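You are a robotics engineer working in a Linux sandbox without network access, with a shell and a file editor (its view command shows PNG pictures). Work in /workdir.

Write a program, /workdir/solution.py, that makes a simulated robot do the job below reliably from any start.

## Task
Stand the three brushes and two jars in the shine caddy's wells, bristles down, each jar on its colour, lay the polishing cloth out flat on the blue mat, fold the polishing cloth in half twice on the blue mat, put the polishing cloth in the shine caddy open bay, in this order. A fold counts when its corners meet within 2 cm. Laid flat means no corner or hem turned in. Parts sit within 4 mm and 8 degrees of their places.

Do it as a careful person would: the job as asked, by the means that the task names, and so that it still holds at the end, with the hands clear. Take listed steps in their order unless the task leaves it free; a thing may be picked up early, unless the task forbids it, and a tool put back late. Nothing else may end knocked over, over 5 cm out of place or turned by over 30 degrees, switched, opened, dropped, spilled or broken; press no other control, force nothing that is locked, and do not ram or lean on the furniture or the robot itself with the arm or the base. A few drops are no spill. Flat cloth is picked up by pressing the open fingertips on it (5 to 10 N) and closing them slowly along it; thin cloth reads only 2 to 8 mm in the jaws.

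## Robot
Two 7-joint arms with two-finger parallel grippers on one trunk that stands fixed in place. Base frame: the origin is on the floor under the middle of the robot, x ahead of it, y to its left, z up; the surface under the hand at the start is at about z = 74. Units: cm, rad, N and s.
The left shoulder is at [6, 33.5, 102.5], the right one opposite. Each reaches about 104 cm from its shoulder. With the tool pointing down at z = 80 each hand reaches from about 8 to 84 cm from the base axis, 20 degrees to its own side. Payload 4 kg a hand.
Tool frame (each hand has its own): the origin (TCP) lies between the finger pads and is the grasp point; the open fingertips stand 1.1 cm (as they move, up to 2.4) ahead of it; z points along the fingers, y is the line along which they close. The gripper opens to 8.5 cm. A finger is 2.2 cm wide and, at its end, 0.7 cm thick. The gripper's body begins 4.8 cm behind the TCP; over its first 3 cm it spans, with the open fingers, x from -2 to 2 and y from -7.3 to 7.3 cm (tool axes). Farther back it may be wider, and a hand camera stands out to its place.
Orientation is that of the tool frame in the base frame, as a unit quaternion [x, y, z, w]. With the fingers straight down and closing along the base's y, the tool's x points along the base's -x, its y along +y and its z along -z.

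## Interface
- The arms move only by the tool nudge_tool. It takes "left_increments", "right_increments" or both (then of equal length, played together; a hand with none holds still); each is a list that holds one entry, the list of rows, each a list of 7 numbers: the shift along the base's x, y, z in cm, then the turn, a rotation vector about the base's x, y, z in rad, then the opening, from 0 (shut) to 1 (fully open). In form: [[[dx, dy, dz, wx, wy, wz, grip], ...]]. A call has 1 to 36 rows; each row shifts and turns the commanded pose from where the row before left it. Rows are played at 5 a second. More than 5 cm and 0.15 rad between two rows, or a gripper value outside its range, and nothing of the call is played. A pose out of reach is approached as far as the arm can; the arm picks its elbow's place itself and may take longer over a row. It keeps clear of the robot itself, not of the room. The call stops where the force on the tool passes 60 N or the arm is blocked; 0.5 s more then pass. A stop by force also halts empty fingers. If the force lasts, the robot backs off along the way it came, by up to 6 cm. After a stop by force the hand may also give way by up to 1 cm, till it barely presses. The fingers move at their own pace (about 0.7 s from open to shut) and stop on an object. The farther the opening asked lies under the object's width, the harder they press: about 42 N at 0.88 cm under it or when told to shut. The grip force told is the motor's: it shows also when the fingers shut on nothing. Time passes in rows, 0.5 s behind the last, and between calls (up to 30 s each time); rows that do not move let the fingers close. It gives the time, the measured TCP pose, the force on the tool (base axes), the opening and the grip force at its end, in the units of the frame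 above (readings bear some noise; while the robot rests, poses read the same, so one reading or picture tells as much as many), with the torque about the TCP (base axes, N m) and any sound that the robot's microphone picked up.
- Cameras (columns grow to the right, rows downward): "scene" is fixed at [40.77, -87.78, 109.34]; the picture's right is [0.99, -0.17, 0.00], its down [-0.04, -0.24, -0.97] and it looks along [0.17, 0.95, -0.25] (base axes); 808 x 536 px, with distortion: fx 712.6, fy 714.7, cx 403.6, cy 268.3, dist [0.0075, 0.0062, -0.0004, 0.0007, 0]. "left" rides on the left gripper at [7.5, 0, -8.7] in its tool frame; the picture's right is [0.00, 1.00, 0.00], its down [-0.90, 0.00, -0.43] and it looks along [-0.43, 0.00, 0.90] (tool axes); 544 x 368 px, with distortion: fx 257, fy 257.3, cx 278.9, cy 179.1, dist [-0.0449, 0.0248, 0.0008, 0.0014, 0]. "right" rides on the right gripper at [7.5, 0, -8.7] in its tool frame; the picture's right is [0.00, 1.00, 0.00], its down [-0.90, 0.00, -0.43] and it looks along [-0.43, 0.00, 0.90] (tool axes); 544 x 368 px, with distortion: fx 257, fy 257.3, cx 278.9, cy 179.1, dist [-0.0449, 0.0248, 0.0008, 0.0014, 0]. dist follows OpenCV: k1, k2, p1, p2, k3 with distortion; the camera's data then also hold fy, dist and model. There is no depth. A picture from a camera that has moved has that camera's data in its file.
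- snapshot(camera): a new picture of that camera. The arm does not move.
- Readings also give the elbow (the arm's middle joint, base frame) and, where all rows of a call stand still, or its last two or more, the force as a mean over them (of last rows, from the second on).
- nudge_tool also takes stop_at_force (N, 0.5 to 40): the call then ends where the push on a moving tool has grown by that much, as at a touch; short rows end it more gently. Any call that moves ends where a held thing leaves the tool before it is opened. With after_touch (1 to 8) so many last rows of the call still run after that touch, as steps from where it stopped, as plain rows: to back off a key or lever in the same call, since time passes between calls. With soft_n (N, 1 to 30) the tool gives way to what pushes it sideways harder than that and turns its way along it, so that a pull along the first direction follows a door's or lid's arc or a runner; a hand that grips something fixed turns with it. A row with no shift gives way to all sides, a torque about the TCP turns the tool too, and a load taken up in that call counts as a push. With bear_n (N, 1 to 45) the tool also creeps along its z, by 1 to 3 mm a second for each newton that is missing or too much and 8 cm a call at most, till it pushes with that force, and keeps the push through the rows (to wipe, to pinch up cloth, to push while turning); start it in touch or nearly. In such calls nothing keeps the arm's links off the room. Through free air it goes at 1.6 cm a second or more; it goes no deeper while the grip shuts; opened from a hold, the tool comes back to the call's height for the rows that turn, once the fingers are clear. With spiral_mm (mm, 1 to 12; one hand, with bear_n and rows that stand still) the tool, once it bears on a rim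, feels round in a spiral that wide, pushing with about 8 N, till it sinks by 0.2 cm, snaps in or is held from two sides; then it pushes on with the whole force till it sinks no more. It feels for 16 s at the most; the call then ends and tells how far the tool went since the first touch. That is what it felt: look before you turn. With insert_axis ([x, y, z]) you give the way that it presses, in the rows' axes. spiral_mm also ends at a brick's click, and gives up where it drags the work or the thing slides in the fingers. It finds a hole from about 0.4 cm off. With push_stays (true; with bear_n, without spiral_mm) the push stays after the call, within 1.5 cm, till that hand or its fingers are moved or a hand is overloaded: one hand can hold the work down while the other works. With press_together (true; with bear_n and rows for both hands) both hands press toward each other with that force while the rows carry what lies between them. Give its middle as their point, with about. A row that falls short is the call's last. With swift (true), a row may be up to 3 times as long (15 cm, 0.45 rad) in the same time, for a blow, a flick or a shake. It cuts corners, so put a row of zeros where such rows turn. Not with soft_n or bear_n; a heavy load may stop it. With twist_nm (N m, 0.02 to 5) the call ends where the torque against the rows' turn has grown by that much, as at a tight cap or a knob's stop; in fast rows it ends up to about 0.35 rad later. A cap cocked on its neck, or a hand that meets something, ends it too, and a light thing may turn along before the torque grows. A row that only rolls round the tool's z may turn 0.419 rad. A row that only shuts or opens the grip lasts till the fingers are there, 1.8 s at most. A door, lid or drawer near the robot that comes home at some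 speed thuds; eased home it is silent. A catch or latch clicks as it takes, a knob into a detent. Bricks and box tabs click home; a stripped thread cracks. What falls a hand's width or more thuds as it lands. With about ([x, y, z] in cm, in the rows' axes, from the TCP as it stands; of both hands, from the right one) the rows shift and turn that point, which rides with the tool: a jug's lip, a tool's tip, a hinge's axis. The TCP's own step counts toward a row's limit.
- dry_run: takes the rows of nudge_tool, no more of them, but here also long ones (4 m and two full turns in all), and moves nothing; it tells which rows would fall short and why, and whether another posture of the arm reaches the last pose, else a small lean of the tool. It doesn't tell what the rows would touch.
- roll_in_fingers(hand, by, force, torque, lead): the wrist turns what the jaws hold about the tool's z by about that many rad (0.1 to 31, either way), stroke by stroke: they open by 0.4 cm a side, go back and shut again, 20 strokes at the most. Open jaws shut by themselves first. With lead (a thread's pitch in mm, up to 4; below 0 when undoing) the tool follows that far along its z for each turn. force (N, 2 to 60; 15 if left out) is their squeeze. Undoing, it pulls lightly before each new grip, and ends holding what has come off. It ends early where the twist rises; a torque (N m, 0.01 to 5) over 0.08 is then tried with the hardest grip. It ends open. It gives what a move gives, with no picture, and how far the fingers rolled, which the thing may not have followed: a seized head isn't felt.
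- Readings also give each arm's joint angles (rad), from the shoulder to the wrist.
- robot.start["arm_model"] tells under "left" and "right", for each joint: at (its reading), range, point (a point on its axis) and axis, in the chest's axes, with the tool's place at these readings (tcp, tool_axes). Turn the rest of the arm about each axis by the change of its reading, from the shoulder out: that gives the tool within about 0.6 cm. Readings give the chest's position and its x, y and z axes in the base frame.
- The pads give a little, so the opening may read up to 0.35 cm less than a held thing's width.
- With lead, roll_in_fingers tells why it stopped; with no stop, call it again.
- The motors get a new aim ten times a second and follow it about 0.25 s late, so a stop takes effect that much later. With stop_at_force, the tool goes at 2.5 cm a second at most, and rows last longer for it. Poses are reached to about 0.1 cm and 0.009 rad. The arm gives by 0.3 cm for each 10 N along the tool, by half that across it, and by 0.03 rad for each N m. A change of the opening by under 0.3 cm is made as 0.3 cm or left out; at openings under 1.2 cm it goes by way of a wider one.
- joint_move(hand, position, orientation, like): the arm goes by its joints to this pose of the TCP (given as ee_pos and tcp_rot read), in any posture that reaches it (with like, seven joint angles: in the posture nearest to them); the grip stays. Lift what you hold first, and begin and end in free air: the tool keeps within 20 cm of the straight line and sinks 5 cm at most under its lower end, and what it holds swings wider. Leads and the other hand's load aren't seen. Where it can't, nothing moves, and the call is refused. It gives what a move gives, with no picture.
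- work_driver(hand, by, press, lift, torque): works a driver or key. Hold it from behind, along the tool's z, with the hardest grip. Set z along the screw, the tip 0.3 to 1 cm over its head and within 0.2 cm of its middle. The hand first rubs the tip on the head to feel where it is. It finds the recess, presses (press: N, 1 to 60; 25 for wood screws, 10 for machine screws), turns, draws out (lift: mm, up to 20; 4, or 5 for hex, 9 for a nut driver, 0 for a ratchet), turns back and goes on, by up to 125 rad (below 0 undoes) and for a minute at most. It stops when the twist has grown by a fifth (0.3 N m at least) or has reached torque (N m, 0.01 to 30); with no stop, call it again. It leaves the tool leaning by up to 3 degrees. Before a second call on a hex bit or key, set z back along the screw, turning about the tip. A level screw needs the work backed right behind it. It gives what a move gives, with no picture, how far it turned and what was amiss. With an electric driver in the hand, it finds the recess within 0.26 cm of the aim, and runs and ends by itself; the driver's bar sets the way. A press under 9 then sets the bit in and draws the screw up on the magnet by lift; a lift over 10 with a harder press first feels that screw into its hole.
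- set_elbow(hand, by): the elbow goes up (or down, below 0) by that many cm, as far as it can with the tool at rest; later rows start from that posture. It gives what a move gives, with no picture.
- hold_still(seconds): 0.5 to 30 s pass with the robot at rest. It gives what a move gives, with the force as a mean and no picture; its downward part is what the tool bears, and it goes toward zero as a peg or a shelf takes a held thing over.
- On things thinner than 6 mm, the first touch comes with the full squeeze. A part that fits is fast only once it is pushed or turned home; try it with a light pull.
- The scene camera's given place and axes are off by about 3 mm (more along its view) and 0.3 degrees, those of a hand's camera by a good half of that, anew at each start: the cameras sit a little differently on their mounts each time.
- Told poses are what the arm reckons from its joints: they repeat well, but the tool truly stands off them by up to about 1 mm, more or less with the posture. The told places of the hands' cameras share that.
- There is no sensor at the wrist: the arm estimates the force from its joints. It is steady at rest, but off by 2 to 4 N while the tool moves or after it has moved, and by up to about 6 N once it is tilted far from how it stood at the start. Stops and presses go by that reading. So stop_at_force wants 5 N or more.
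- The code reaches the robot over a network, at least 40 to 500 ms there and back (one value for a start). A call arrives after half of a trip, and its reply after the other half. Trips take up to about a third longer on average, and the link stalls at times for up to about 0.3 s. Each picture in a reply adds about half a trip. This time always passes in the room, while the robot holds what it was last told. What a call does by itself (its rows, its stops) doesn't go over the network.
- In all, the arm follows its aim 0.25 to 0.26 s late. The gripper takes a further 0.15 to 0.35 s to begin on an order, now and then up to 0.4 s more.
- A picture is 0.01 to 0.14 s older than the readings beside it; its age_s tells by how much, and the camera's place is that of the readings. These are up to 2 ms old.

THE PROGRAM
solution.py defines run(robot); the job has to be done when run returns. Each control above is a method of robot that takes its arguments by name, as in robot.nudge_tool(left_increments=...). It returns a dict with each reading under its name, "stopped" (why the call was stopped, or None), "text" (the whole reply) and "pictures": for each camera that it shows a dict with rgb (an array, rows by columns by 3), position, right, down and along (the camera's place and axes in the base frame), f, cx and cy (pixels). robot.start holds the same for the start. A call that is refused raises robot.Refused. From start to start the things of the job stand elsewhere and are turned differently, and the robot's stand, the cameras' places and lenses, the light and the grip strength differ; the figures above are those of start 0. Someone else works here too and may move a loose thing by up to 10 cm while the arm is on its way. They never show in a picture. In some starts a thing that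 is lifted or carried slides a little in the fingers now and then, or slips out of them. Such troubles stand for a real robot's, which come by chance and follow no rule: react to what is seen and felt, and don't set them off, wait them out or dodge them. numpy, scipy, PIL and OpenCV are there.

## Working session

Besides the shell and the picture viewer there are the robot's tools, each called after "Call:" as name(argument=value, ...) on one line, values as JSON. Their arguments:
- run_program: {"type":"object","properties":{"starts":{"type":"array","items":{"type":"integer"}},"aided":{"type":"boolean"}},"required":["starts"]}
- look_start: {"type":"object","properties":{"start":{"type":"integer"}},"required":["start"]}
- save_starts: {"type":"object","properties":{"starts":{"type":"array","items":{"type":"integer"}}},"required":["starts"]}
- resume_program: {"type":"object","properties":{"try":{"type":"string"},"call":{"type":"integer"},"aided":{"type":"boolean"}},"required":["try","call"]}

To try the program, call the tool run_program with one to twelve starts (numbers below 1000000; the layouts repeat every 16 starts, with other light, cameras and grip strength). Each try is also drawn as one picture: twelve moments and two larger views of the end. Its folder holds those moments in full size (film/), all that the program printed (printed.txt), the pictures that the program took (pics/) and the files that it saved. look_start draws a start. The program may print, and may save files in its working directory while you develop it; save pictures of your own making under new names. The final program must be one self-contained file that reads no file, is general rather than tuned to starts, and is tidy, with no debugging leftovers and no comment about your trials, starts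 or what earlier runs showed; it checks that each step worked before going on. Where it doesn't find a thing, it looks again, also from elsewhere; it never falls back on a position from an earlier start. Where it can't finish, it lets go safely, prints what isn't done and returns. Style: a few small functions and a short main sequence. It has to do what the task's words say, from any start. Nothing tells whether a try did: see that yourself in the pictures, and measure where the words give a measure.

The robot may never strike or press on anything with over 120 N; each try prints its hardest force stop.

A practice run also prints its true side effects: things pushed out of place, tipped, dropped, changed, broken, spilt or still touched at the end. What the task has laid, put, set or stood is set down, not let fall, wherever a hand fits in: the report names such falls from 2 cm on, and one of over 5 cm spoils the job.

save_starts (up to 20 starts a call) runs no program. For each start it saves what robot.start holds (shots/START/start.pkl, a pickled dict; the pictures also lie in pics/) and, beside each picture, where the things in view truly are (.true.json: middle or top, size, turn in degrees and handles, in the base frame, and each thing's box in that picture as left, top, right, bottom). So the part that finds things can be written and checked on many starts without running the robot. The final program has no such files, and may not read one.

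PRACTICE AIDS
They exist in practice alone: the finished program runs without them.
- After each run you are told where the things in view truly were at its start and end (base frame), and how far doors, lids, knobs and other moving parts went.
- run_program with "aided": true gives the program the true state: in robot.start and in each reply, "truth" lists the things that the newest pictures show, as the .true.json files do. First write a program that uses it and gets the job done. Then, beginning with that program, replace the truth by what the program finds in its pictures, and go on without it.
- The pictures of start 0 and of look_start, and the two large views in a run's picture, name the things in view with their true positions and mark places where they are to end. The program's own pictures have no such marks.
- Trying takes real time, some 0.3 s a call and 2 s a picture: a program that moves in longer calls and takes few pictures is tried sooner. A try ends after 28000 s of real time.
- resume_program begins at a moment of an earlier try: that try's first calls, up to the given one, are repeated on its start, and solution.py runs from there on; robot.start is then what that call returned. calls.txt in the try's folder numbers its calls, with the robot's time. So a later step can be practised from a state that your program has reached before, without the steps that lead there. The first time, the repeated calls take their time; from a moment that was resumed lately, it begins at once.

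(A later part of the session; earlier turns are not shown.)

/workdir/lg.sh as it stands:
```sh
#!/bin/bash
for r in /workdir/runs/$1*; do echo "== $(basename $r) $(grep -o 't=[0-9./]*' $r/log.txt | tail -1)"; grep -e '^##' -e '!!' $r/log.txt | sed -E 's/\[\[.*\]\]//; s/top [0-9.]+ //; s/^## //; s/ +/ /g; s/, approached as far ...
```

```bash
cd /workdir && for s in 44 45 46 47 48 49 50 51 52 53 54 55; do echo "== $s"; grep -E 'meet (folded|bay|rest|laid|hang)' runs/107_start$s/log.txt | sed 's/\[\[.*//' | sed 's/## meet //' ; tail -n 40 runs/107_start$s/log.txt | grep -o 't=[0-9.]*/[0-9]*' | tail -1; done
```

```text
== 44
folded 10=1.9 32=1.7 
folded 10=1.2 20=2.4 21=3.0 30=1.7 31=2.0 32=1.1 
folded 10=2.0 32=1.2 
folded 10=1.3 20=1.5 21=0.3 30=2.5 31=1.3 32=1.0 
hang 10=0.8 20=1.6 21=0.7 30=1.5 31=0.7 32=0.2 
laid 10=0.8 20=1.6 21=0.8 30=1.5 31=0.8 32=0.1 
rest 10=1.2 20=1.6 21=0.6 30=1.8 31=0.7 32=0.3 
hang 10=0.9 20=1.7 21=0.7 30=1.7 31=0.8 32=0.1 
laid 10=1.0 20=1.7 21=0.8 30=1.7 31=0.8 32=0.1 
bay 10=1.4 20=1.5 21=0.2 30=1.6 31=0.6 32=0.4 
t=1897.0/5456
== 45
folded 10=0.7 32=0.8 
folded 10=0.7 20=1.3 21=1.4 30=1.0 31=0.9 32=0.5 
hang 10=0.4 20=1.5 21=1.7 30=1.1 31=1.2 32=0.5 
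laid 10=0.3 20=1.6 21=1.7 30=1.2 31=1.3 32=0.5 
rest 10=0.7 20=2.0 21=1.6 30=1.6 31=1.1 32=0.5 
hang 10=0.4 20=2.0 21=1.6 30=1.5 31=1.2 32=0.4 
laid 10=0.3 20=1.9 21=1.7 30=1.5 31=1.2 32=0.5 
bay 10=0.8 20=1.7 21=1.3 30=0.9 31=0.2 32=1.1 
t=822.2/1868
== 46
folded 10=0.7 32=0.4 
folded 10=0.7 20=1.1 21=0.5 30=0.9 31=0.4 32=0.4 
t=726.4/1550
== 47
folded 10=1.4 32=1.7 
folded 10=0.9 20=2.2 21=2.1 30=1.8 31=2.4 32=1.9 
hang 10=0.9 20=2.6 21=3.1 30=2.4 31=3.1 32=1.5 
laid 10=1.0 20=2.6 21=3.2 30=2.3 31=3.1 32=1.3 
rest 10=1.3 20=2.5 21=3.2 30=2.3 31=3.4 32=1.3 
hang 10=1.6 20=2.5 21=3.6 30=2.2 31=3.7 32=1.1 
laid 10=1.5 20=2.6 21=3.7 30=2.3 31=3.7 32=1.1 
bay 10=1.3 20=2.0 21=2.7 30=2.1 31=3.2 32=1.3 
t=1055.7/2675
== 48
folded 10=0.4 32=1.5 
folded 10=1.3 20=1.0 21=1.6 30=1.6 31=1.2 32=1.0 
hang 10=0.6 20=1.3 21=0.9 30=1.6 31=1.2 32=0.3 
laid 10=0.6 20=1.2 21=0.9 30=1.5 31=1.2 32=0.3 
rest 10=0.7 20=1.2 21=1.1 30=1.4 31=1.2 32=0.4 
hang 10=0.5 20=1.3 21=0.9 30=1.5 31=1.2 32=0.2 
laid 10=0.6 20=1.2 21=0.9 30=1.5 31=1.3 32=0.3 
bay 10=0.8 20=0.4 21=0.6 30=1.2 31=0.9 32=0.8 
t=615.0/1392
== 49
folded 10=0.4 32=1.0 
folded 10=0.5 20=0.7 21=0.7 30=1.0 31=1.1 32=0.7 
hang 10=0.6 20=1.0 21=1.3 30=1.0 31=1.3 32=0.1 
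laid 10=0.6 20=0.9 21=1.3 30=1.0 31=1.3 32=0.1 
rest 10=0.6 20=1.0 21=1.3 30=0.9 31=1.2 32=0.3 
hang 10=0.7 20=1.0 21=1.3 30=0.9 31=1.2 32=0.1 
laid 10=0.6 20=1.0 21=1.3 30=0.9 31=1.2 32=0.1 
bay 10=0.6 20=1.0 21=0.8 30=0.5 31=0.7 32=1.2 
t=658.1/1478
== 50
folded 10=1.8 32=0.8 
folded 10=1.7 20=2.7 21=4.1 30=2.7 31=3.5 32=1.4 
folded 10=2.0 32=0.8 
folded 10=2.5 20=1.7 21=3.8 30=1.6 31=3.3 32=0.7 
hang 10=0.9 20=1.8 21=2.5 30=2.0 31=2.5 32=0.6 
laid 10=1.0 20=1.8 21=2.7 30=2.0 31=2.7 32=0.5 
rest 10=1.6 20=1.8 21=3.0 30=1.9 31=2.9 32=0.4 
hang 10=1.2 20=1.8 21=2.7 30=1.8 31=2.6 32=0.3 
laid 10=1.3 20=1.8 21=2.7 30=1.9 31=2.6 32=0.3 
bay 10=4.4 20=4.6 30=3.8 31=7.3 32=1.3 
folded 10=2.3 32=0.7 
folded 10=2.2 20=1.7 21=2.2 30=1.8 31=1.4 32=0.9 
hang 10=1.8 20=1.0 21=1.9 30=1.3 31=1.3 32=0.7 
laid 10=1.9 20=1.0 21=2.0 30=1.3 31=1.4 32=0.7 
rest 10=1.9 20=0.9 21=2.1 30=1.2 31=1.4 32=0.8 
hang 10=1.9 20=1.0 21=2.0 30=1.4 31=1.4 32=0.8 
laid 10=1.9 20=1.0 21=2.0 30=1.3 31=1.4 32=0.8 
bay 10=2.0 20=0.8 21=1.8 30=1.3 31=1.2 32=0.7 
t=3298.5/8168
== 51
folded 10=0.8 32=1.5 
folded 10=1.2 20=1.8 21=2.4 30=1.2 31=1.0 32=1.5 
hang 10=0.7 20=0.8 21=0.5 30=1.2 31=0.6 32=0.4 
laid 10=0.7 20=0.8 21=0.5 30=1.2 31=0.7 32=0.5 
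rest 10=0.9 20=0.6 21=0.8 30=1.0 31=0.5 32=0.6 
hang 10=0.7 20=0.6 21=0.6 30=0.9 31=0.5 32=0.5 
laid 10=0.7 20=0.7 21=0.5 30=0.9 31=0.5 32=0.4 
bay 10=1.0 20=0.9 21=1.8 30=0.5 31=0.7 32=1.1 
t=888.3/2163
== 52
folded 10=1.0 32=1.2 
folded 10=1.1 20=1.3 21=0.7 30=1.1 31=0.2 32=0.6 
hang 10=0.9 20=1.5 21=0.8 30=1.2 31=0.4 32=0.4 
laid 10=0.9 20=1.6 21=0.8 30=1.3 31=0.4 32=0.5 
rest 10=0.9 20=1.7 21=1.1 30=1.1 31=0.3 32=0.8 
hang 10=0.9 20=1.6 21=0.9 30=1.2 31=0.4 32=0.5 
laid 10=0.8 20=1.5 21=1.0 30=1.1 31=0.4 32=0.6 
bay 10=1.1 20=0.9 21=0.9 30=0.4 31=0.9 32=0.6 
t=986.5/2387
== 53
t=1480.4/3836
== 54
folded 10=1.7 32=0.7 
folded 10=1.7 20=1.4 21=2.8 30=1.9 31=2.6 32=1.0 
hang 10=1.1 20=1.7 21=2.9 30=1.7 31=2.8 32=0.4 
laid 10=1.1 20=1.8 21=2.9 30=1.8 31=2.9 32=0.4 
rest 10=1.2 20=1.5 21=2.7 30=1.7 31=2.8 32=0.5 
hang 10=1.2 20=1.5 21=2.6 30=1.6 31=2.7 32=0.4 
laid 10=1.2 20=1.5 21=2.6 30=1.7 31=2.8 32=0.4 
bay 10=1.6 20=0.9 21=2.3 30=1.2 31=2.6 32=0.6 
t=645.2/1669
== 55
folded 10=1.5 32=1.4 
folded 10=1.5 20=1.4 21=2.5 30=2.0 31=2.0 32=1.6 
hang 10=0.9 20=1.1 21=1.1 30=1.8 31=1.5 32=0.8 
laid 10=0.9 20=1.2 21=1.1 30=1.9 31=1.6 32=0.8 
rest 10=1.2 20=1.4 21=1.8 30=1.8 31=1.9 32=0.6 
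hang 10=0.9 20=1.3 21=1.3 30=1.9 31=1.7 32=0.6 
laid 10=1.0 20=1.2 21=1.3 30=1.8 31=1.7 32=0.6 
bay 10=1.6 20=1.0 21=2.1 30=1.6 31=1.9 32=1.0 
t=1134.5/3126
```

```bash
cd /workdir && grep -H -E '^(Trying|Stopped)' runs/107_start*/log.txt | sed 's/runs.107_//; s/.log.txt//'; echo; tail -n 22 runs/107_start46/log.txt | cut -c1-330; echo; grep -n -E 'seated|lowered|spiral|held|STEP parts' runs/107_start51/log.txt | cut -c1-200
```

```text
start44:Trying again: the cloth's far hem did not come to lie at the table's edge.
start44:Trying again: the hands cannot get there.
start44:Trying again: the cloth does not open.
start44:Trying again: the cloth's corners do not meet.
start46:Trying again: the hands cannot get there.
start46:Trying again: the hands cannot get there.
start46:Trying again: the hands cannot get there.
start46:Trying again: the hands cannot get there.
start46:Trying again: the hands cannot get there.
start46:Trying again: the hands cannot get there.
start46:Trying again: the hands cannot get there.
start46:Trying again: the hands cannot get there.
start46:Trying again: the hands cannot get there.
start46:Trying again: the hands cannot get there.
start46:Trying again: the hands cannot get there.
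start46:Stopped: the cloth could not be laid flat. Not done: lay the cloth flat, fold it twice and put it in the bay.
start47:Trying again: the cloth does not open.
start47:Trying again: the hands cannot get there.
start50:Trying again: the cloth's corners do not meet.
start50:Trying again: the cloth is not in sight.
start50:Trying again: the cloth does not open.
start52:Trying again: the shine brush slipped out of the fingers.
start53:Trying again: the cloth is not in sight.
start53:Stopped: the cloth could not be laid flat. Not done: lay the cloth flat, fold it twice and put it in the bay.
start55:Trying again: the cloth does not open.
start55:Trying again: the cloth slipped out of the fingers.

[371] t=714.5/1534 r p=[46.15, -8.36, 84.39] a=[66, 31, -59] f=[-0.2, -0.9, -1.6] gap=8.48 e=[45, -22, 113] q=[0.3, 1.3, -1.0, 2.5, -0.7, -2.1, 1.8]
   !! ['right hand out of reach, approached as far as the arm can: row 1 (row 1: joint 4, 6 at its end (1 is at the shoulder); s']
Trying again: the hands cannot get there.
[372] t=716.1/1536 l p=[43.94, 45.01, 102.0] a=[-30, 30, 0] f=[-0.3, 2.0, 0.8] gap=4.49 e=[7, 39, 144] q=[-1.3, 0.1, -0.6, 2.0, -0.5, 0.9, 1.4] r p=[46.14, -8.34, 84.4] a=[66, 31, -59] f=[-0.1, -0.9, -1.6] gap=4.49 e=[45, -22, 113] q=[0.3, 1.3, -1.0, 2.5, -0.7, -2.1, 1.8]
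[373] t=716.9/1537 l p=[42.93, 47.08, 102.04] a=[-30, 30, 0] f=[-1.6, 1.8, 1.7] gap=4.49 e=[7, 39, 144] q=[-1.3, 0.2, -0.6, 2.0, -0.5, 0.9, 1.5] r p=[46.13, -8.44, 84.59] a=[66, 31, -59] f=[-0.4, -1.6, -1.8] gap=4.49 e=[45, -22, 113] q=[0.3, 1.3, -1.0, 2.5, -0.7, -2.1, 1.8]
   !! ['right hand out of reach, approached as far as the arm can: row 1 (row 1: joint 4, 6 at its end (1 is at the shoulder); s']
[374] t=718.3/1539 r p=[46.39, -8.91, 85.17] a=[64, 32, -57] f=[-0.6, -1.1, -1.9] gap=8.48 e=[46, -24, 113] q=[0.2, 1.3, -1.1, 2.5, -0.8, -2.1, 1.8]
   !! ['right hand out of reach, approached as far as the arm can: row 1 (row 1: joint 4, 6 at its end (1 is at the shoulder); s']
[375] t=719.1/1540
   !! ['left hand out of reach, approached as far as the arm can: row 1']
[376] t=720.4/1541
   !! ['right hand out of reach, approached as far as the arm can: row 1']
[377] t=721.3/1543 r p=[46.87, -10.13, 86.5] a=[60, 33, -52] f=[-1.3, -0.6, -0.7] gap=8.48 e=[47, -29, 113] q=[0.1, 1.3, -1.3, 2.5, -0.8, -2.0, 1.9]
   !! ['right hand out of reach, approached as far as the arm can: row 1 (row 1: joint 4, 6 at its end (1 is at the shoulder); s']
Trying again: the hands cannot get there.
[378] t=722.9/1545 l p=[42.93, 47.03, 102.0] a=[-30, 30, 0] f=[-0.9, 0.8, 2.2] gap=4.49 e=[7, 39, 144] q=[-1.3, 0.2, -0.6, 2.0, -0.5, 0.9, 1.5] r p=[46.81, -10.1, 86.48] a=[60, 33, -52] f=[-1.7, -0.9, -1.0] gap=4.49 e=[47, -29, 113] q=[0.1, 1.3, -1.3, 2.5, -0.8, -2.0, 1.9]
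[379] t=723.8/1546 l p=[41.89, 49.0, 102.0] a=[-30, 30, 0] f=[0.8, 1.5, 0.5] gap=4.49 e=[7, 40, 144] q=[-1.3, 0.2, -0.6, 1.9, -0.5, 1.0, 1.5] r p=[46.81, -10.12, 86.69] a=[60, 33, -52] f=[-1.8, -1.2, -1.3] gap=4.49 e=[47, -29, 113] q=[0.1, 1.3, -1.3, 2.5, -0.8, -2.0, 1.9]
   !! ['right hand out of reach, approached as far as the arm can: row 1 (row 1: joint 4, 6 at its end (1 is at the shoulder); s']
Stopped: the cloth could not be laid flat. Not done: lay the cloth flat, fold it twice and put it in the bay.
[380] t=724.8/1548 l p=[41.91, 48.98, 102.01] a=[-30, 30, 0] f=[0.7, 1.5, 0.6] gap=4.49 e=[7, 40, 144] q=[-1.3, 0.2, -0.6, 1.9, -0.5, 1.0, 1.5] r p=[46.8, -10.11, 86.68] a=[60, 33, -52] f=[-1.8, -1.1, -1.3] gap=4.49 e=[47, -29, 113] q=[0.1, 1.3, -1.3, 2.5, -0.8, -2.0, 1.9]
[381] t=726.4/1550 l p=[41.01, 50.93, 101.99] a=[-30, 30, 0] f=[0.9, 1.3, 0.0] gap=4.49 e=[7, 41, 144] q=[-1.4, 0.2, -0.6, 1.9, -0.5, 1.0, 1.6] r p=[46.78, -10.25, 86.88] a=[60, 33, -52] f=[-1.5, -1.2, -1.4] gap=4.49 e=[47, -29, 113] q=[0.1, 1.3, -1.3, 2.5, -0.8, -2.0, 1.9]
   !! ['right hand out of reach, approached as far as the arm can: row 1 (row 1: joint 4, 6 at its end (1 is at the shoulder); s']

38:## held [ 72.42 -17.54  78.1    0.08] 0 err [ 0.32 -0.04 -0.2 ] yaw 0.1 tilt 0 caddy 0.59 err [ 0.33 -0.03 -0.11] yaw 0.1 tilt 0
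41:## lowered [ 0.14  0.07 -0.06] [-0.6 -0.3  4.3]
60:## held [ 72.54 -23.33  76.04   0.88] 0.59 err [-0.16 -0.03  1.44] yaw 1.9 tilt 19 caddy 0.55 err [ 0.27 -0.05 -0.08] yaw 0.1 tilt 0
63:## lowered [ 0.15 -0.01  0.55] [ 0.4 -0.4  0.1]
81:## held [ 72.24 -17.44  78.16   0.2 ] 0 err [ 0.14 -0.04 -0.24] yaw 0.2 tilt 0 caddy 0.45 err [ 0.31 -0.03 -0.1 ] yaw 0.2 tilt 0
84:## lowered [-0.04  0.06  1.92] [-0.4 -0.7 -0.9]
87:## spiral [ 0.25 -0.12  1.65] [-0.7  1.4  6.2]
109:## held [ 72.44 -17.36  78.04   0.5 ] 0 err [ 0.24 -0.06 -0.06] yaw -1.5 tilt 0 caddy 0.46 err [ 0.33  0.02 -0.11] yaw 0.4 tilt 0
112:## lowered [ 0.08 -0.07 -0.01] [-0.8 -0.4 -1.1]
129:## held [ 72.4  -11.52  79.41   0.52] 1.0 err [ 0.2  -0.02 -0.09] yaw 0.5 tilt 0 caddy 0.39 err [ 0.26  0.04 -0.06] yaw 0.3 tilt 0
132:## lowered [-0.04  0.07 -0.08] [ 0.7 -0.2  1.4]
149:## held [ 72.33 -11.58  78.16   0.48] 1.0 err [ 0.23  0.02 -0.04] yaw 0.5 tilt 0 caddy 0.38 err [ 0.26  0.04 -0.04] yaw 0.3 tilt 0
152:## lowered [-0.03  0.05 -0.02] [-1.9 -0.1  0.4]
157:## seated? dauber brush [-0.08  0.04  0.    0.  ] 0.75
158:## seated? shine brush [-0.18 -0.04  0.   -0.7 ] 0.47
159:## seated? dauber brush [-0.21  0.04  0.    0.  ] 0.78
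160:## seated? jar [-0.05  0.05  0.    0.  ] 1.0
161:## seated? jar [-0.04  0.14  0.    0.  ] 1.0
162:## STEP parts done
```

```bash
cd /workdir && for s in 44 45 46 47 48 49 50 51 52 54 55; do echo "== $s"; grep -E '^## (overhang|juts|meet (down|folded|gripped|pinched|down2) |lower |box folded|w .*juts)' runs/107_start$s/log.txt | sed -E 's/ open .*//; s/^## //; s/(box folded.*) \[\[.*/\1/' | grep -vE 'meet (gripped|pinched|down )' | cut -c1-210; done
```

```text
== 44
overhang [-6.04 -5.6 ] [-6.17 -5.62]
overhang [1.59 1.1 ] [1.57 1.19]
overhang [1.89 1.9 ] [1.9 1.9]
w 0.15 0.15 juts [1.8 1.9] sides [22.  -3.5]
juts [2.75 2.5 ] sides [21.8 -4. ]
juts [0.8 2. ] sides [22.  -3.8]
juts [2.65 2.45] sides [21.6 -4.1]
juts [0.4  1.65] sides [21.7 -4. ]
juts [2.6  2.35] sides [21.2 -4.7]
overhang [-5.02 -5.4 ] [-5.84 -5.66]
overhang [1.16 0.95] [1.05 0.85]
overhang [1.8 1.8] [1.7 1.7]
w 0.15 0.15 juts [1.6 1.7] sides [21.4 -2.7]
juts [2.3  2.45] sides [22.5 -2.5]
juts [1.85 1.9 ] sides [22.6 -2.4]
meet folded 10=1.9 32=1.7 [[47.0, -2.1, 74.8], [47.2, -2.8, 73.0], [47.3, 22.4, 73.3], [47.7, 22.5, 74.9]]
box folded [55.   9.9] [16.3 25.4 15.  25.7] [0.5 0.4 0.4 0.6] [16.1 26.4] 398
w 8.48 0.24 juts [1.5 1.9] sides [22.6 -2.8]
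lower -3.099999999999998 -4.0
meet down2 10=1.9 20=2.7 21=4.5 30=2.2 31=4.1 32=0.6 [[47.1, -3.2, 74.9], [47.5, -3.7, 73.1], [45.4, -3.2, 77.0], [45.8, -2.9, 76.7]]
meet folded 10=1.2 20=2.4 21=3.0 30=1.7 31=2.0 32=1.1 [[47.2, -3.6, 73.6], [47.9, -3.8, 72.7], [45.0, -3.0, 73.0], [46.0, -3.2, 72.5]]
box folded [54.   2.2] [16.9 12.4 17.9 14. ] [0.2 0.8 0.6 2.6] [14.  17.7] 220
overhang [-4.26 -4.5 ] [-5.07 -4.27]
overhang [1.03 0.7 ] [0.8 0.8]
overhang [1.76 1.7 ] [1.51 1.78]
w 0.15 0.15 juts [1.5 1.7] sides [21.4 -4.1]
juts [2.5  2.45] sides [22.1 -3.1]
juts [1.35 1.75] sides [22.3 -3.2]
meet folded 10=2.0 32=1.2 [[47.6, 21.9, 73.1], [48.0, 21.9, 75.1], [47.3, -3.4, 74.0], [47.8, -3.5, 72.9]]
box folded [55.3  9.4] [16.1 25.5 15.8 25.8] [0.2 0.5 0.2 0.1] [16.2 26.2] 411
w 8.53 0.24 juts [1.5 1.6] sides [22.3 -3.4]
lower -3.099999999999998 -3.299999999999997
meet down2 10=0.8 20=2.9 21=2.6 30=3.9 31=3.5 32=0.9 [[46.9, -3.1, 76.9], [47.4, -2.6, 76.5], [47.7, -3.5, 74.1], [48.0, -3.5, 73.2]]
meet folded 10=1.3 20=1.5 21=0.3 30=2.5 31=1.3 32=1.0 [[46.5, -3.1, 75.1], [47.4, -3.5, 74.3], [47.6, -3.5, 74.1], [48.0, -3.5, 73.2]]
box folded [55.   2.6] [16.3 12.8 17.5 13.3] [0.  0.4 0.3 1.6] [13.3 17.6] 216
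w 0.41 0.36 juts [2.1 2.4] sides [ 9.3 -3.5]
== 45
overhang [-4.37 -5.4 ] [-4.58 -5.59]
overhang [1.36 1.8 ] [1.32 1.99]
overhang [1.73 1.9 ] [1.9 1.9]
w 0.17 0.17 juts [1.7 1.9] sides [20.6 -5. ]
juts [2.7  2.65] sides [22.1 -3.8]
juts [1.55 1.85] sides [22.1 -3.2]
meet folded 10=0.7 32=0.8 [[47.3, 22.1, 73.8], [47.3, 21.7, 74.4], [47.2, -3.7, 74.4], [47.0, -3.5, 73.7]]
box folded [55.3  9.3] [16.1 25.8 15.9 25.5] [0.2 0.2 0.  0.2] [16.3 26.3] 413
w 8.5 0.24 juts [1.6 1.8] sides [22.3 -3.6]
lower -3.6999999999999957 -3.9999999999999964
meet down2 10=1.0 20=2.9 21=3.0 30=3.4 31=3.4 32=0.7 [[47.0, -3.8, 77.1], [46.9, -2.8, 76.8], [47.4, -4.3, 74.3], [47.2, -4.1, 73.7]]
meet folded 10=0.7 20=1.3 21=1.4 30=1.0 31=0.9 32=0.5 [[46.3, -3.7, 73.9], [46.6, -3.4, 73.4], [47.5, -4.3, 73.9], [47.2, -4.1, 73.6]]
box folded [54.5  2.3] [16.6 13.1 17.5 12.9] [0.1 0.6 0.7 1.2] [13.2 17.4] 218
w 0.45 0.38 juts [2.8 2.8] sides [ 9.  -4.1]
== 46
overhang [-4.15 -4.32] [-4.09 -4.7 ]
overhang [2.13 0.7 ] [1.7  0.75]
overhang [1.96 1.9 ] [1.38 1.83]
w 0.17 0.17 juts [1.7 1.9] sides [18.6 -6.9]
juts [2.75 2.6 ] sides [19.7 -6. ]
juts [1.5  1.45] sides [19.8 -6.4]
meet folded 10=0.7 32=0.4 [[47.2, 19.5, 73.6], [47.8, 19.4, 74.0], [47.7, -5.9, 74.7], [47.4, -6.0, 74.5]]
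box folded [55.4  6.9] [16.3 25.8 16.3 25.5] [0.  0.3 0.3 0.1] [16.4 26.3] 419
w 8.48 0.23 juts [1.7 1.5] sides [19.7 -6.1]
lower -5.699999999999996 -6.100000000000001
meet down2 10=0.7 20=2.4 21=2.1 30=2.4 31=2.2 32=0.3 [[47.2, -5.3, 77.0], [47.7, -5.0, 76.7], [47.9, -5.8, 74.8], [47.6, -5.9, 74.7]]
meet folded 10=0.7 20=1.1 21=0.5 30=0.9 31=0.4 32=0.4 [[46.9, -5.9, 74.7], [47.4, -6.2, 74.4], [47.9, -6.0, 74.3], [47.6, -6.0, 74.1]]
box folded [55.2 -0.2] [16.7 12.8 17.  13. ] [0.  0.3 0.2 1.3] [13.3 17.4] 216
w 0.4 0.26 juts [1.9 2.1] sides [ 6.8 -6.3]
== 47
overhang [-6.75 -4.55] [-7.41 -4.46]
overhang [1.   2.22] [1.03 1.55]
overhang [1.9  1.99] [1.93 1.11]
w 0.16 0.16 juts [1.9 1.4] sides [21.  -4.3]
juts [1.7 2.4] sides [23.9 -1. ]
juts [1.95 2.5 ] sides [23.8 -1.1]
juts [1.4  1.75] sides [23.5 -1.3]
meet folded 10=1.4 32=1.7 [[48.3, 23.6, 74.4], [47.0, 23.4, 74.8], [47.0, -2.0, 73.8], [48.3, -1.0, 74.4]]
box folded [55.3 11.1] [16.8 25.8 16.6 25.7] [0.3 0.5 0.4 0.1] [16.8 26.4] 428
w 8.51 0.26 juts [2.  1.7] sides [24.  -1.8]
lower -1.9999999999999964 -1.7999999999999972
meet down2 10=1.4 20=2.9 21=3.7 30=2.2 31=3.5 32=1.7 [[47.8, -1.4, 76.2], [46.6, -1.5, 77.0], [47.5, -2.9, 73.7], [48.8, -1.9, 74.3]]
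meet folded 10=0.9 20=2.2 21=2.1 30=1.8 31=2.4 32=1.9 [[47.4, -0.9, 74.7], [46.6, -1.2, 74.6], [47.5, -2.9, 73.7], [48.9, -1.9, 74.5]]
box folded [54.6  4.5] [17.1 13.2 17.3 12.3] [0.6 0.3 1.2 0.1] [13.2 17.7] 218
w 0.35 0.26 juts [3.2 2.4] sides [10.6 -2.6]
w 0.35 0.29 juts [3.1 2.3] sides [10.9 -2.4]
== 48
overhang [-5.93 -6.17] [-6.69 -6.26]
overhang [0.78 1.65] [0.76 1.76]
overhang [1.8 1.9] [1.84 2.05]
w 0.21 0.21 juts [1.8 1.9] sides [17.7 -7.6]
juts [2.  1.9] sides [18.7 -6.6]
meet folded 10=0.4 32=1.5 [[46.9, 19.0, 73.5], [47.1, 18.8, 73.2], [46.9, -6.3, 73.4], [47.2, -6.2, 74.9]]
box folded [54.8  6.2] [16.2 25.7 15.8 26.2] [0.5 0.4 0.5 0.2] [16.2 26.6] 412
w 8.51 0.23 juts [1.9 1.8] sides [19.  -6.5]
lower -6.8999999999999915 -6.3999999999999915
meet down2 10=0.5 20=3.9 21=3.9 30=2.5 31=2.4 32=1.6 [[46.4, -6.5, 77.1], [46.8, -6.8, 77.2], [47.2, -7.0, 73.3], [47.5, -6.9, 74.9]]
meet folded 10=1.3 20=1.0 21=1.6 30=1.6 31=1.2 32=1.0 [[46.3, -7.0, 73.2], [46.4, -6.9, 74.5], [47.3, -7.0, 73.2], [47.5, -7.1, 74.2]]
box folded [54.4 -0.8] [16.3 13.  16.8 13.5] [0.1 0.8 0.3 1.2] [13.5 17.2] 216
w 0.53 0.39 juts [2.8 2.6] sides [ 5.7 -7.3]
== 49
overhang [-5.7 -5.2] [-5.93 -5.17]
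overhang [1.1 1.2] [1.06 1.27]
overhang [1.7 1.7] [1.8 1.8]
w 0.16 0.16 juts [1.7 1.7] sides [16.3 -9.1]
juts [1.8 1.9] sides [19.4 -5.9]
meet folded 10=0.4 32=1.0 [[47.2, 19.6, 73.8], [47.0, 19.3, 73.6], [47.0, -5.9, 73.6], [47.1, -5.9, 74.6]]
box folded [55.2  6.7] [16.  25.6 16.  26. ] [0.1 0.2 0.3 0.3] [16.2 26.3] 412
w 8.52 0.24 juts [1.7 1.6] sides [19.5 -6.1]
lower -6.099999999999998 -6.099999999999998
meet down2 10=0.2 20=3.4 21=3.5 30=2.5 31=2.7 32=1.0 [[46.9, -5.7, 77.0], [46.9, -5.8, 77.2], [47.1, -6.3, 73.7], [47.4, -6.4, 74.6]]
meet folded 10=0.5 20=0.7 21=0.7 30=1.0 31=1.1 32=0.7 [[46.6, -6.7, 73.8], [46.5, -6.2, 73.9], [47.1, -6.3, 73.6], [47.5, -6.5, 74.1]]
box folded [54.7 -0.4] [16.7 12.8 16.8 13.4] [0.1 0.4 0.3 1.2] [13.3 17.1] 216
w 0.52 0.4 juts [2.6 2.5] sides [ 6.2 -6.7]
== 50
overhang [-3.2  -4.25] [-3.26 -4.57]
overhang [0.5 0.9] [0.43 0.99]
overhang [1.8 1.8] [1.54 1.89]
w 0.15 0.15 juts [1.8 1.8] sides [18.5 -7.4]
juts [1.35 1.95] sides [21.2 -4.4]
meet folded 10=1.8 32=0.8 [[46.5, -4.0, 73.4], [47.5, -4.4, 74.9], [47.1, 20.7, 74.5], [47.7, 21.1, 74.2]]
box folded [55.4  8.5] [16.6 25.7 15.7 26.3] [0.4 0.1 0.5 0.1] [16.9 26.6] 420
w 8.51 0.24 juts [1.6 1.9] sides [21.6 -4.3]
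lower -4.79999999999999 -4.3999999999999915
meet down2 10=1.8 20=4.2 21=4.1 30=3.6 31=3.2 32=1.1 [[47.3, -5.1, 73.5], [48.3, -5.5, 74.9], [45.2, -3.7, 76.8], [45.9, -4.5, 76.8]]
meet folded 10=1.7 20=2.7 21=4.1 30=2.7 31=3.5 32=1.4 [[47.4, -5.1, 73.3], [48.2, -5.4, 74.8], [45.4, -3.4, 72.6], [45.4, -3.4, 74.0]]
box folded [54.3  1.9] [16.8 14.1 18.1 11.8] [0.4 0.4 2.4 0. ] [13.7 18. ] 219
overhang [-5.5  -3.53] [-5.68 -3.34]
overhang [1.9 0.8] [2.09 0.54]
overhang [1.9 1.9] [1.93 1.11]
w 0.15 0.15 juts [1.9 1.4] sides [ 12.1 -13.6]
juts [0.  0.8] sides [19.1 -6.1]
juts [1.7  2.05] sides [19.1 -6.2]
meet folded 10=2.0 32=0.8 [[46.6, 19.2, 75.4], [46.9, 18.3, 73.6], [47.2, -6.3, 72.4], [47.5, -6.0, 73.1]]
box folded [54.8  7. ] [15.8 25.9 15.3 25.9] [0.2 0.1 0.6 0.1] [15.9 26.5] 403
w 8.47 0.24 juts [1.9 1.5] sides [20.  -6.1]
lower -6.199999999999996 -6.499999999999993
meet down2 10=0.4 20=4.7 21=4.7 30=4.1 31=4.1 32=0.8 [[46.2, -4.8, 76.9], [46.3, -4.4, 76.8], [47.2, -6.6, 72.7], [47.5, -6.4, 73.4]]
meet folded 10=2.5 20=1.7 21=3.8 30=1.6 31=3.3 32=0.7 [[46.4, -5.3, 72.9], [46.0, -4.1, 75.0], [47.4, -6.6, 72.5], [47.5, -6.4, 73.2]]
box folded [54.4  0.4] [17.  13.3 16.4 12.6] [0.2 0.5 1.2 0.1] [13.3 16.9] 214
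w 1.03 0.35 juts [2.9 2.5] sides [ 6.9 -6.4]
overhang [-4.5  -3.68] [-4.71 -3.79]
overhang [0.3 0.4] [0.4 0.4]
overhang [1.53 1.4 ] [1.45 1.18]
overhang [2.13 1.98] [1.24 1.56]
w 0.2 0.2 juts [1.2 1.7] sides [ 14.6 -11.3]
juts [0.8  1.35] sides [19.5 -5.6]
juts [1.2  1.55] sides [19.4 -5.7]
juts [2.05 2.  ] sides [19.5 -5.8]
meet folded 10=2.3 32=0.7 [[46.9, -5.9, 72.8], [47.4, -4.2, 74.2], [46.0, 19.4, 74.7], [46.5, 19.0, 74.5]]
box folded [55.   7.2] [15.6 25.7 15.3 26.1] [0.2 0.1 0.4 0.2] [16.4 26.7] 403
w 8.51 0.24 juts [2.3 1.9] sides [20.1 -5.7]
lower -6.099999999999994 -6.499999999999993
meet down2 10=2.2 20=4.7 21=3.3 30=4.5 31=3.2 32=0.6 [[47.0, -6.6, 72.9], [47.4, -4.9, 74.2], [46.0, -5.0, 77.2], [46.5, -5.3, 77.2]]
meet folded 10=2.2 20=1.7 21=2.2 30=1.8 31=1.4 32=0.9 [[47.2, -6.6, 72.7], [47.6, -4.8, 73.9], [45.9, -6.1, 73.6], [46.5, -5.6, 74.0]]
box folded [54.3  0.4] [16.3 12.8 17.  13.1] [0.3 0.4 0.6 0.5] [13.3 17. ] 213
w 0.68 0.4 juts [2.9 2.8] sides [ 6.8 -6.2]
== 51
overhang [-5.4  -4.57] [-5.12 -4.56]
overhang [1.36 1.4 ] [1.78 1.49]
overhang [2.  1.9] [2.1 2.1]
w 0.15 0.15 juts [2.  1.9] sides [25.  -0.9]
juts [2.4 1.3] sides [21.9 -4.3]
juts [2.35 1.4 ] sides [22.1 -4. ]
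juts [2.25 1.55] sides [22.4 -3.6]
meet folded 10=0.8 32=1.5 [[46.9, 21.9, 73.7], [47.1, 22.4, 73.1], [47.5, -3.0, 73.5], [47.7, -3.5, 74.9]]
box folded [55.3  9.7] [15.8 26.  16.2 26.4] [0.4 0.4 0.2 0.5] [16.3 26.7] 417
w 8.48 0.24 juts [1.7 1.4] sides [22.6 -3.6]
lower -3.3999999999999915 -3.0999999999999943
meet down2 10=1.1 20=3.3 21=3.4 30=2.5 31=2.3 32=1.3 [[47.6, -2.1, 76.8], [47.8, -3.1, 77.1], [47.7, -3.2, 73.7], [48.1, -3.6, 74.9]]
meet folded 10=1.2 20=1.8 21=2.4 30=1.2 31=1.0 32=1.5 [[47.1, -2.9, 74.7], [47.6, -3.7, 75.4], [47.9, -3.0, 73.1], [48.0, -3.6, 74.5]]
box folded [55.3  2.8] [16.7 13.  16.7 13.2] [0.1 0.3 0.4 0.9] [13.4 17.1] 217
w 0.53 0.32 juts [2.  1.7] sides [ 9.2 -3.8]
== 52
overhang [-8.3  -5.32] [-8.61 -5.41]
overhang [0.62 0.6 ] [0.7 0.7]
overhang [1.73 1.9 ] [1.89 1.9 ]
w 0.22 0.14 juts [1.7 1.9] sides [22.7 -2.7]
juts [1.65 1.5 ] sides [23.6 -2. ]
meet folded 10=1.0 32=1.2 [[47.5, -1.6, 74.7], [46.7, -1.2, 74.3], [46.8, 23.8, 73.7], [47.2, 23.5, 74.8]]
box folded [55.1 11.1] [16.3 25.6 16.5 26.2] [0.3 0.2 0.7 0.2] [16.5 26.5] 423
w 8.5 0.25 juts [1.8 1.9] sides [23.9 -1.8]
lower -1.79999999999999 -1.999999999999993
meet down2 10=1.0 20=2.6 21=2.8 30=2.4 31=2.6 32=1.0 [[47.8, -1.9, 74.8], [46.9, -1.7, 74.4], [46.9, -1.9, 77.2], [47.1, -1.0, 76.9]]
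meet folded 10=1.1 20=1.3 21=0.7 30=1.1 31=0.2 32=0.6 [[47.9, -2.2, 74.3], [47.0, -1.9, 73.8], [46.6, -2.2, 74.3], [46.9, -1.8, 73.9]]
box folded [54.7  3.9] [16.9 12.6 17.  13.5] [0.2 0.4 0.2 1.3] [13.7 17.1] 219
w 0.47 0.4 juts [2.6 2.4] sides [10.5 -2.5]
== 54
overhang [-4.9  -4.62] [-4.96 -5.24]
overhang [1.1  0.73] [1.29 0.7 ]
overhang [1.8 1.8] [1.67 1.85]
w 0.15 0.15 juts [1.7 1.7] sides [16.4 -9.4]
juts [1.  1.7] sides [20.8 -4.9]
juts [1.4 2.2] sides [20.7 -4.9]
meet folded 10=1.7 32=0.7 [[46.7, -4.3, 72.8], [47.6, -4.9, 74.1], [47.1, 20.4, 74.7], [47.3, 20.7, 74.1]]
box folded [55.2  7.9] [16.6 25.9 16.1 26.4] [0.3 0.2 0.8 0.1] [16.7 26.7] 426
w 8.49 0.25 juts [1.5 2. ] sides [20.9 -5. ]
lower -5.399999999999999 -5.299999999999997
meet down2 10=1.6 20=3.9 21=3.9 30=3.9 31=3.6 32=0.9 [[46.9, -5.3, 73.2], [48.1, -5.9, 74.1], [45.8, -4.4, 76.8], [46.1, -5.2, 77.0]]
meet folded 10=1.7 20=1.4 21=2.8 30=1.9 31=2.6 32=1.0 [[47.0, -5.3, 73.0], [48.1, -6.0, 74.1], [45.7, -4.9, 73.3], [45.7, -5.0, 74.3]]
box folded [54.4  1. ] [16.3 13.3 17.4 13.1] [0.2 0.7 0.9 1.1] [13.4 17.6] 218
w 0.93 0.37 juts [3.1 3. ] sides [ 7.5 -5.7]
== 55
overhang [-8.2  -4.08] [-8.52 -4.78]
overhang [0.97 1.12] [1. 1.]
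overhang [1.67 1.82] [1.75 1.36]
w 0.15 0.15 juts [1.6 1.4] sides [ 13.9 -11.3]
juts [2.75 2.75] sides [19.6 -5.3]
juts [1.25 1.3 ] sides [19.8 -5.8]
juts [1.85 1.85] sides [19.7 -5.9]
meet folded 10=1.5 32=1.4 [[47.4, 19.3, 74.0], [48.0, 19.5, 72.6], [46.8, -5.7, 74.2], [47.7, -5.5, 75.3]]
box folded [55.   6.9] [16.2 25.4 16.2 26.2] [0.2 0.6 0.3 0.3] [16.3 26.4] 416
w 8.53 0.25 juts [1.6 2. ] sides [19.7 -5.8]
lower -5.999999999999993 -5.999999999999993
meet down2 10=1.0 20=2.7 21=2.7 30=2.3 31=2.1 32=1.6 [[46.9, -5.0, 76.7], [47.0, -5.9, 77.0], [47.1, -6.3, 74.3], [48.3, -6.1, 75.3]]
meet folded 10=1.5 20=1.4 21=2.5 30=2.0 31=2.0 32=1.6 [[46.4, -5.5, 74.4], [46.7, -5.7, 75.9], [47.2, -6.3, 73.5], [48.2, -6.3, 74.7]]
box folded [54.5  0.4] [16.8 12.7 17.  13. ] [0.3 0.6 0.5 0.6] [13.1 17.4] 215
w 0.47 0.4 juts [2.9 2.5] sides [ 6.6 -6.1]
```

```bash
cd /workdir && n=$(grep -n 'Trying again' runs/107_start46/log.txt | head -1 | cut -d: -f1); sed -n "$((n-26)),$((n+1))p" runs/107_start46/log.txt | cut -c1-300 | sed -E 's/f=\[[^]]*\] //g'; for s in 44 47; do echo == $s; n=$(grep -n 'cannot get there' runs/107_start$s/log.txt | head -1 | cut -d: -f1); sed -n "$((n-12)),$((n))p" runs/107_start$s/log.txt | cut -c1-300 | sed -E 's/f=\[[^]]*\] //g'; done
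```

```text
[300] snap left
## STEP fold_sideways
[301] snap scene
## meet folded 10=0.7 20=1.1 21=0.5 30=0.9 31=0.4 32=0.4 [[46.9, -5.9, 74.7], [47.4, -6.2, 74.4], [47.9, -6.0, 74.3], [47.6, -6.0, 74.1]] open 0.26
## box folded [55.2 -0.2] [16.7 12.8 17.  13. ] [0.  0.3 0.2 1.3] [13.3 17.4] 216 [[63.6, 5.7], [46.9, 6.8], [46.6, -6.0], [63.6, -7.3]]
[302] t=619.5/1428 r p=[67.7, -27.22, 98.07] a=[0, 25, 0] gap=8.51 e=[26, -27, 139] q=[0.3, 0.5, 0.3, 1.5, -0.2, 0.7, 0.0]
[303] snap right
## caddy [ 70.94 -27.15  74.11   0.25] 0.58
[304] t=622.8/1432 l p=[50.02, 33.07, 102.0] a=[-30, 30, 0] gap=8.51 e=[10, 33, 144] q=[0.2, 0.1, 0.5, 2.0, -0.6, 0.8, 1.2] r p=[49.78, -27.05, 102.1] a=[30, 30, 0] gap=8.51 e=[9, -34, 144] q=[-0.0, 0.1, 0.0, 2.0, -0.5, 0.7, 0.9]
[305] t=630.5/1439 l p=[44.38, 6.2, 78.75] a=[-90, 48, 80] gap=6.8 e=[43, 51, 95] q=[-0.4, 1.8, -0.6, 2.4, 0.9, -1.4, 2.6] r p=[44.11, -5.48, 78.87] a=[89, 19, -80] gap=6.83 e=[19, 7, 106] q=[1.3, 1.5, 0.2, 2.4, -0.9, -1.8, 0.8]
[306] t=632.9/1441 l p=[47.79, 6.22, 74.93] a=[-90, 48, 76] gap=6.8 e=[43, 51, 96] q=[-0.4, 1.7, -0.6, 2.3, 0.9, -1.3, 2.4] r p=[47.44, -5.49, 75.03] a=[91, 17, -76] gap=6.83 e=[22, 6, 105] q=[1.2, 1.5, 0.3, 2.4, -0.7, -1.7, 0.8]
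[307] t=635.7/1447 l p=[47.14, 6.24, 76.9] a=[-91, 47, 76] gap=2.64 e=[44, 51, 97] q=[-0.4, 1.7, -0.6, 2.3, 0.8, -1.3, 2.5] r p=[46.78, -5.47, 76.97] a=[91, 17, -76] gap=2.64 e=[21, 6, 107] q=[1.2, 1.5, 0.3, 2.4, -0.7, -1.7, 0.8]
[308] t=636.9/1450 l p=[47.15, 6.24, 76.57] a=[-91, 47, 76] gap=0.4 e=[44, 51, 97] q=[-0.4, 1.7, -0.6, 2.3, 0.8, -1.3, 2.5] r p=[46.8, -5.49, 76.67] a=[91, 17, -76] gap=0.26 e=[21, 6, 107] q=[1.2, 1.5, 0.3, 2.4, -0.7, -1.7, 0.8]
## w 0.4 0.26 juts [1.9 2.1] sides [ 6.8 -6.3]
[309] snap scene
## meet gripped 10=0.7 20=1.7 21=1.2 30=1.5 31=1.0 32=0.2 [[47.6, -5.7, 76.6], [48.1, -6.0, 76.3], [49.2, -5.7, 76.1], [49.0, -5.7, 76.1]] open 0.26
[310] t=638.4/1457 l p=[47.15, 6.25, 76.58] a=[-91, 47, 76] gap=1.49 e=[44, 51, 97] q=[-0.4, 1.7, -0.6, 2.3, 0.8, -1.3, 2.5] r p=[46.8, -5.49, 76.66] a=[91, 17, -76] gap=1.49 e=[21, 6, 107] q=[1.2, 1.5, 0.3, 2.4, -0.7, -1.7, 0.8]
[311] t=639.8/1460 l p=[43.75, 6.23, 77.67] a=[-91, 47, 76] gap=1.49 e=[44, 51, 95] q=[-0.4, 1.8, -0.6, 2.4, 0.8, -1.4, 2.6] r p=[43.36, -5.47, 77.77] a=[91, 17, -76] gap=1.49 e=[18, 7, 107] q=[1.3, 1.5, 0.2, 2.5, -0.8, -1.7, 0.8]
[312] t=641.5/1461 l p=[44.32, 6.74, 79.81] a=[-90, 48, 68] gap=1.49 e=[40, 57, 94] q=[-0.6, 1.8, -0.8, 2.5, 0.6, -1.2, 2.7] r p=[43.83, -5.76, 79.22] a=[90, 18, -71] gap=1.49 e=[29, 1, 112] q=[1.0, 1.3, -0.1, 2.5, -0.7, -1.9, 1.1]
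   !! ['right hand out of reach, approached as far as the arm can: row 1 (row 1: joint 4 at its end (1 is at the shoulder); shor']
[313] t=644.3/1463
   !! ['left hand out of reach, approached as far as the arm can: row 1']
[314] t=645.2/1464
   !! ['right hand out of reach, approached as far as the arm can: row 1']
[315] t=650.0/1467 l p=[44.95, 7.19, 81.83] a=[-90, 48, 61] gap=1.49 e=[35, 61, 89] q=[-0.7, 1.9, -1.2, 2.5, 0.1, -1.0, 3.1] r p=[43.89, -5.81, 79.4] a=[90, 18, -70] gap=1.49 e=[35, -4, 112] q=[0.8, 1.4, -0.3, 2.5, -0.6, -2.0, 1.3]
   !! ['right hand out of reach, approached as far as the arm can: row 1 (row 1: joint 4 at its end (1 is at the shoulder); shor']
Trying again: the hands cannot get there.
[316] t=651.7/1468 l p=[44.91, 7.21, 81.84] a=[-90, 48, 61] gap=4.49 e=[35, 61, 89] q=[-0.7, 1.9, -1.2, 2.5, 0.1, -1.0, 3.1] r p=[43.89, -5.81, 79.4] a=[90, 18, -70] gap=4.49 e=[35, -4, 112] q=[0.8, 1.4, -0.3, 2.5, -0.6, -2.0, 1.3]
== 44
[301] t=628.7/1816 r p=[44.77, -8.27, 94.33] a=[91, 5, -70] gap=4.56 e=[21, -12, 136] q=[1.0, 0.7, -0.2, 2.5, -1.1, -1.4, 1.6]
[302] t=630.3/1819 l p=[47.75, 21.1, 79.28] a=[-89, 49, 70] gap=4.52 e=[24, 71, 102] q=[-1.1, 1.6, -0.7, 2.3, 1.1, -0.6, 2.2]
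[303] t=632.4/1820 l p=[47.8, 21.09, 94.36] a=[-90, 48, 70] gap=4.52 e=[20, 69, 118] q=[-1.2, 1.2, -1.1, 2.5, 0.9, -0.5, 2.0]
[304] t=636.4/1823 r p=[49.86, -21.79, 102.29] a=[30, 30, 0] gap=8.53 e=[13, -46, 142] q=[-1.0, 0.4, -1.4, 2.0, -2.7, -0.6, 3.0]
[305] t=638.0/1824 l p=[48.71, 20.36, 95.65] a=[-79, 54, 64] gap=8.53 e=[22, 66, 123] q=[-1.1, 1.1, -1.1, 2.5, 0.6, -0.6, 2.0]
   !! ['left hand out of reach, approached as far as the arm can: row 2 (row 2: joint 4 at its end (1 is at the shoulder); short']
[306] t=639.2/1825
   !! ['left hand out of reach, approached as far as the arm can: row 1']
[307] t=640.0/1827
   !! ['right hand out of reach, approached as far as the arm can: row 1']
[308] t=640.8/1827 l p=[48.84, 20.28, 95.79] a=[-80, 53, 64] gap=8.53 e=[23, 65, 125] q=[-1.1, 1.0, -1.0, 2.5, 0.7, -0.7, 1.9]
   !! ['left hand out of reach, approached as far as the arm can: row 1 (row 1: joint 4 at its end (1 is at the shoulder); short']
Trying again: the hands cannot get there.
== 47
   !! ['right hand out of reach, approached as far as the arm can: row 1']
[257] t=535.0/1418 r p=[57.14, 26.85, 85.84] a=[-10, 25, 1] gap=3.04 e=[28, 2, 109] q=[1.0, 1.4, 0.9, 0.0, -0.5, 1.5, -1.2]
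[258] snap right
   tip [59.3 27. ] [ 0.57 -0.82] [-10.  25.   0.]
[259] t=536.3/1420 r p=[57.16, 26.85, 85.85] a=[-10, 25, 1] gap=3.04 e=[28, 2, 109] q=[1.0, 1.4, 0.9, 0.0, -0.5, 1.5, -1.2]
   !! ['right hand out of reach, approached as far as the arm can: row 1 (row 1: joint 4 at its end (1 is at the shoulder); shor']
[260] t=537.3/1420
   !! ['left hand out of reach, approached as far as the arm can: row 1']
[261] t=538.3/1421
   !! ['right hand out of reach, approached as far as the arm can: row 1']
[262] t=540.4/1423 r p=[58.52, 26.44, 82.89] a=[-10, 25, 1] gap=3.04 e=[29, 2, 108] q=[1.0, 1.4, 1.0, 0.0, -0.6, 1.5, -1.2]
   !! ['right hand out of reach, approached as far as the arm can: row 2 (row 2: joint 4 at its end (1 is at the shoulder); shor']
Trying again: the hands cannot get there.
```

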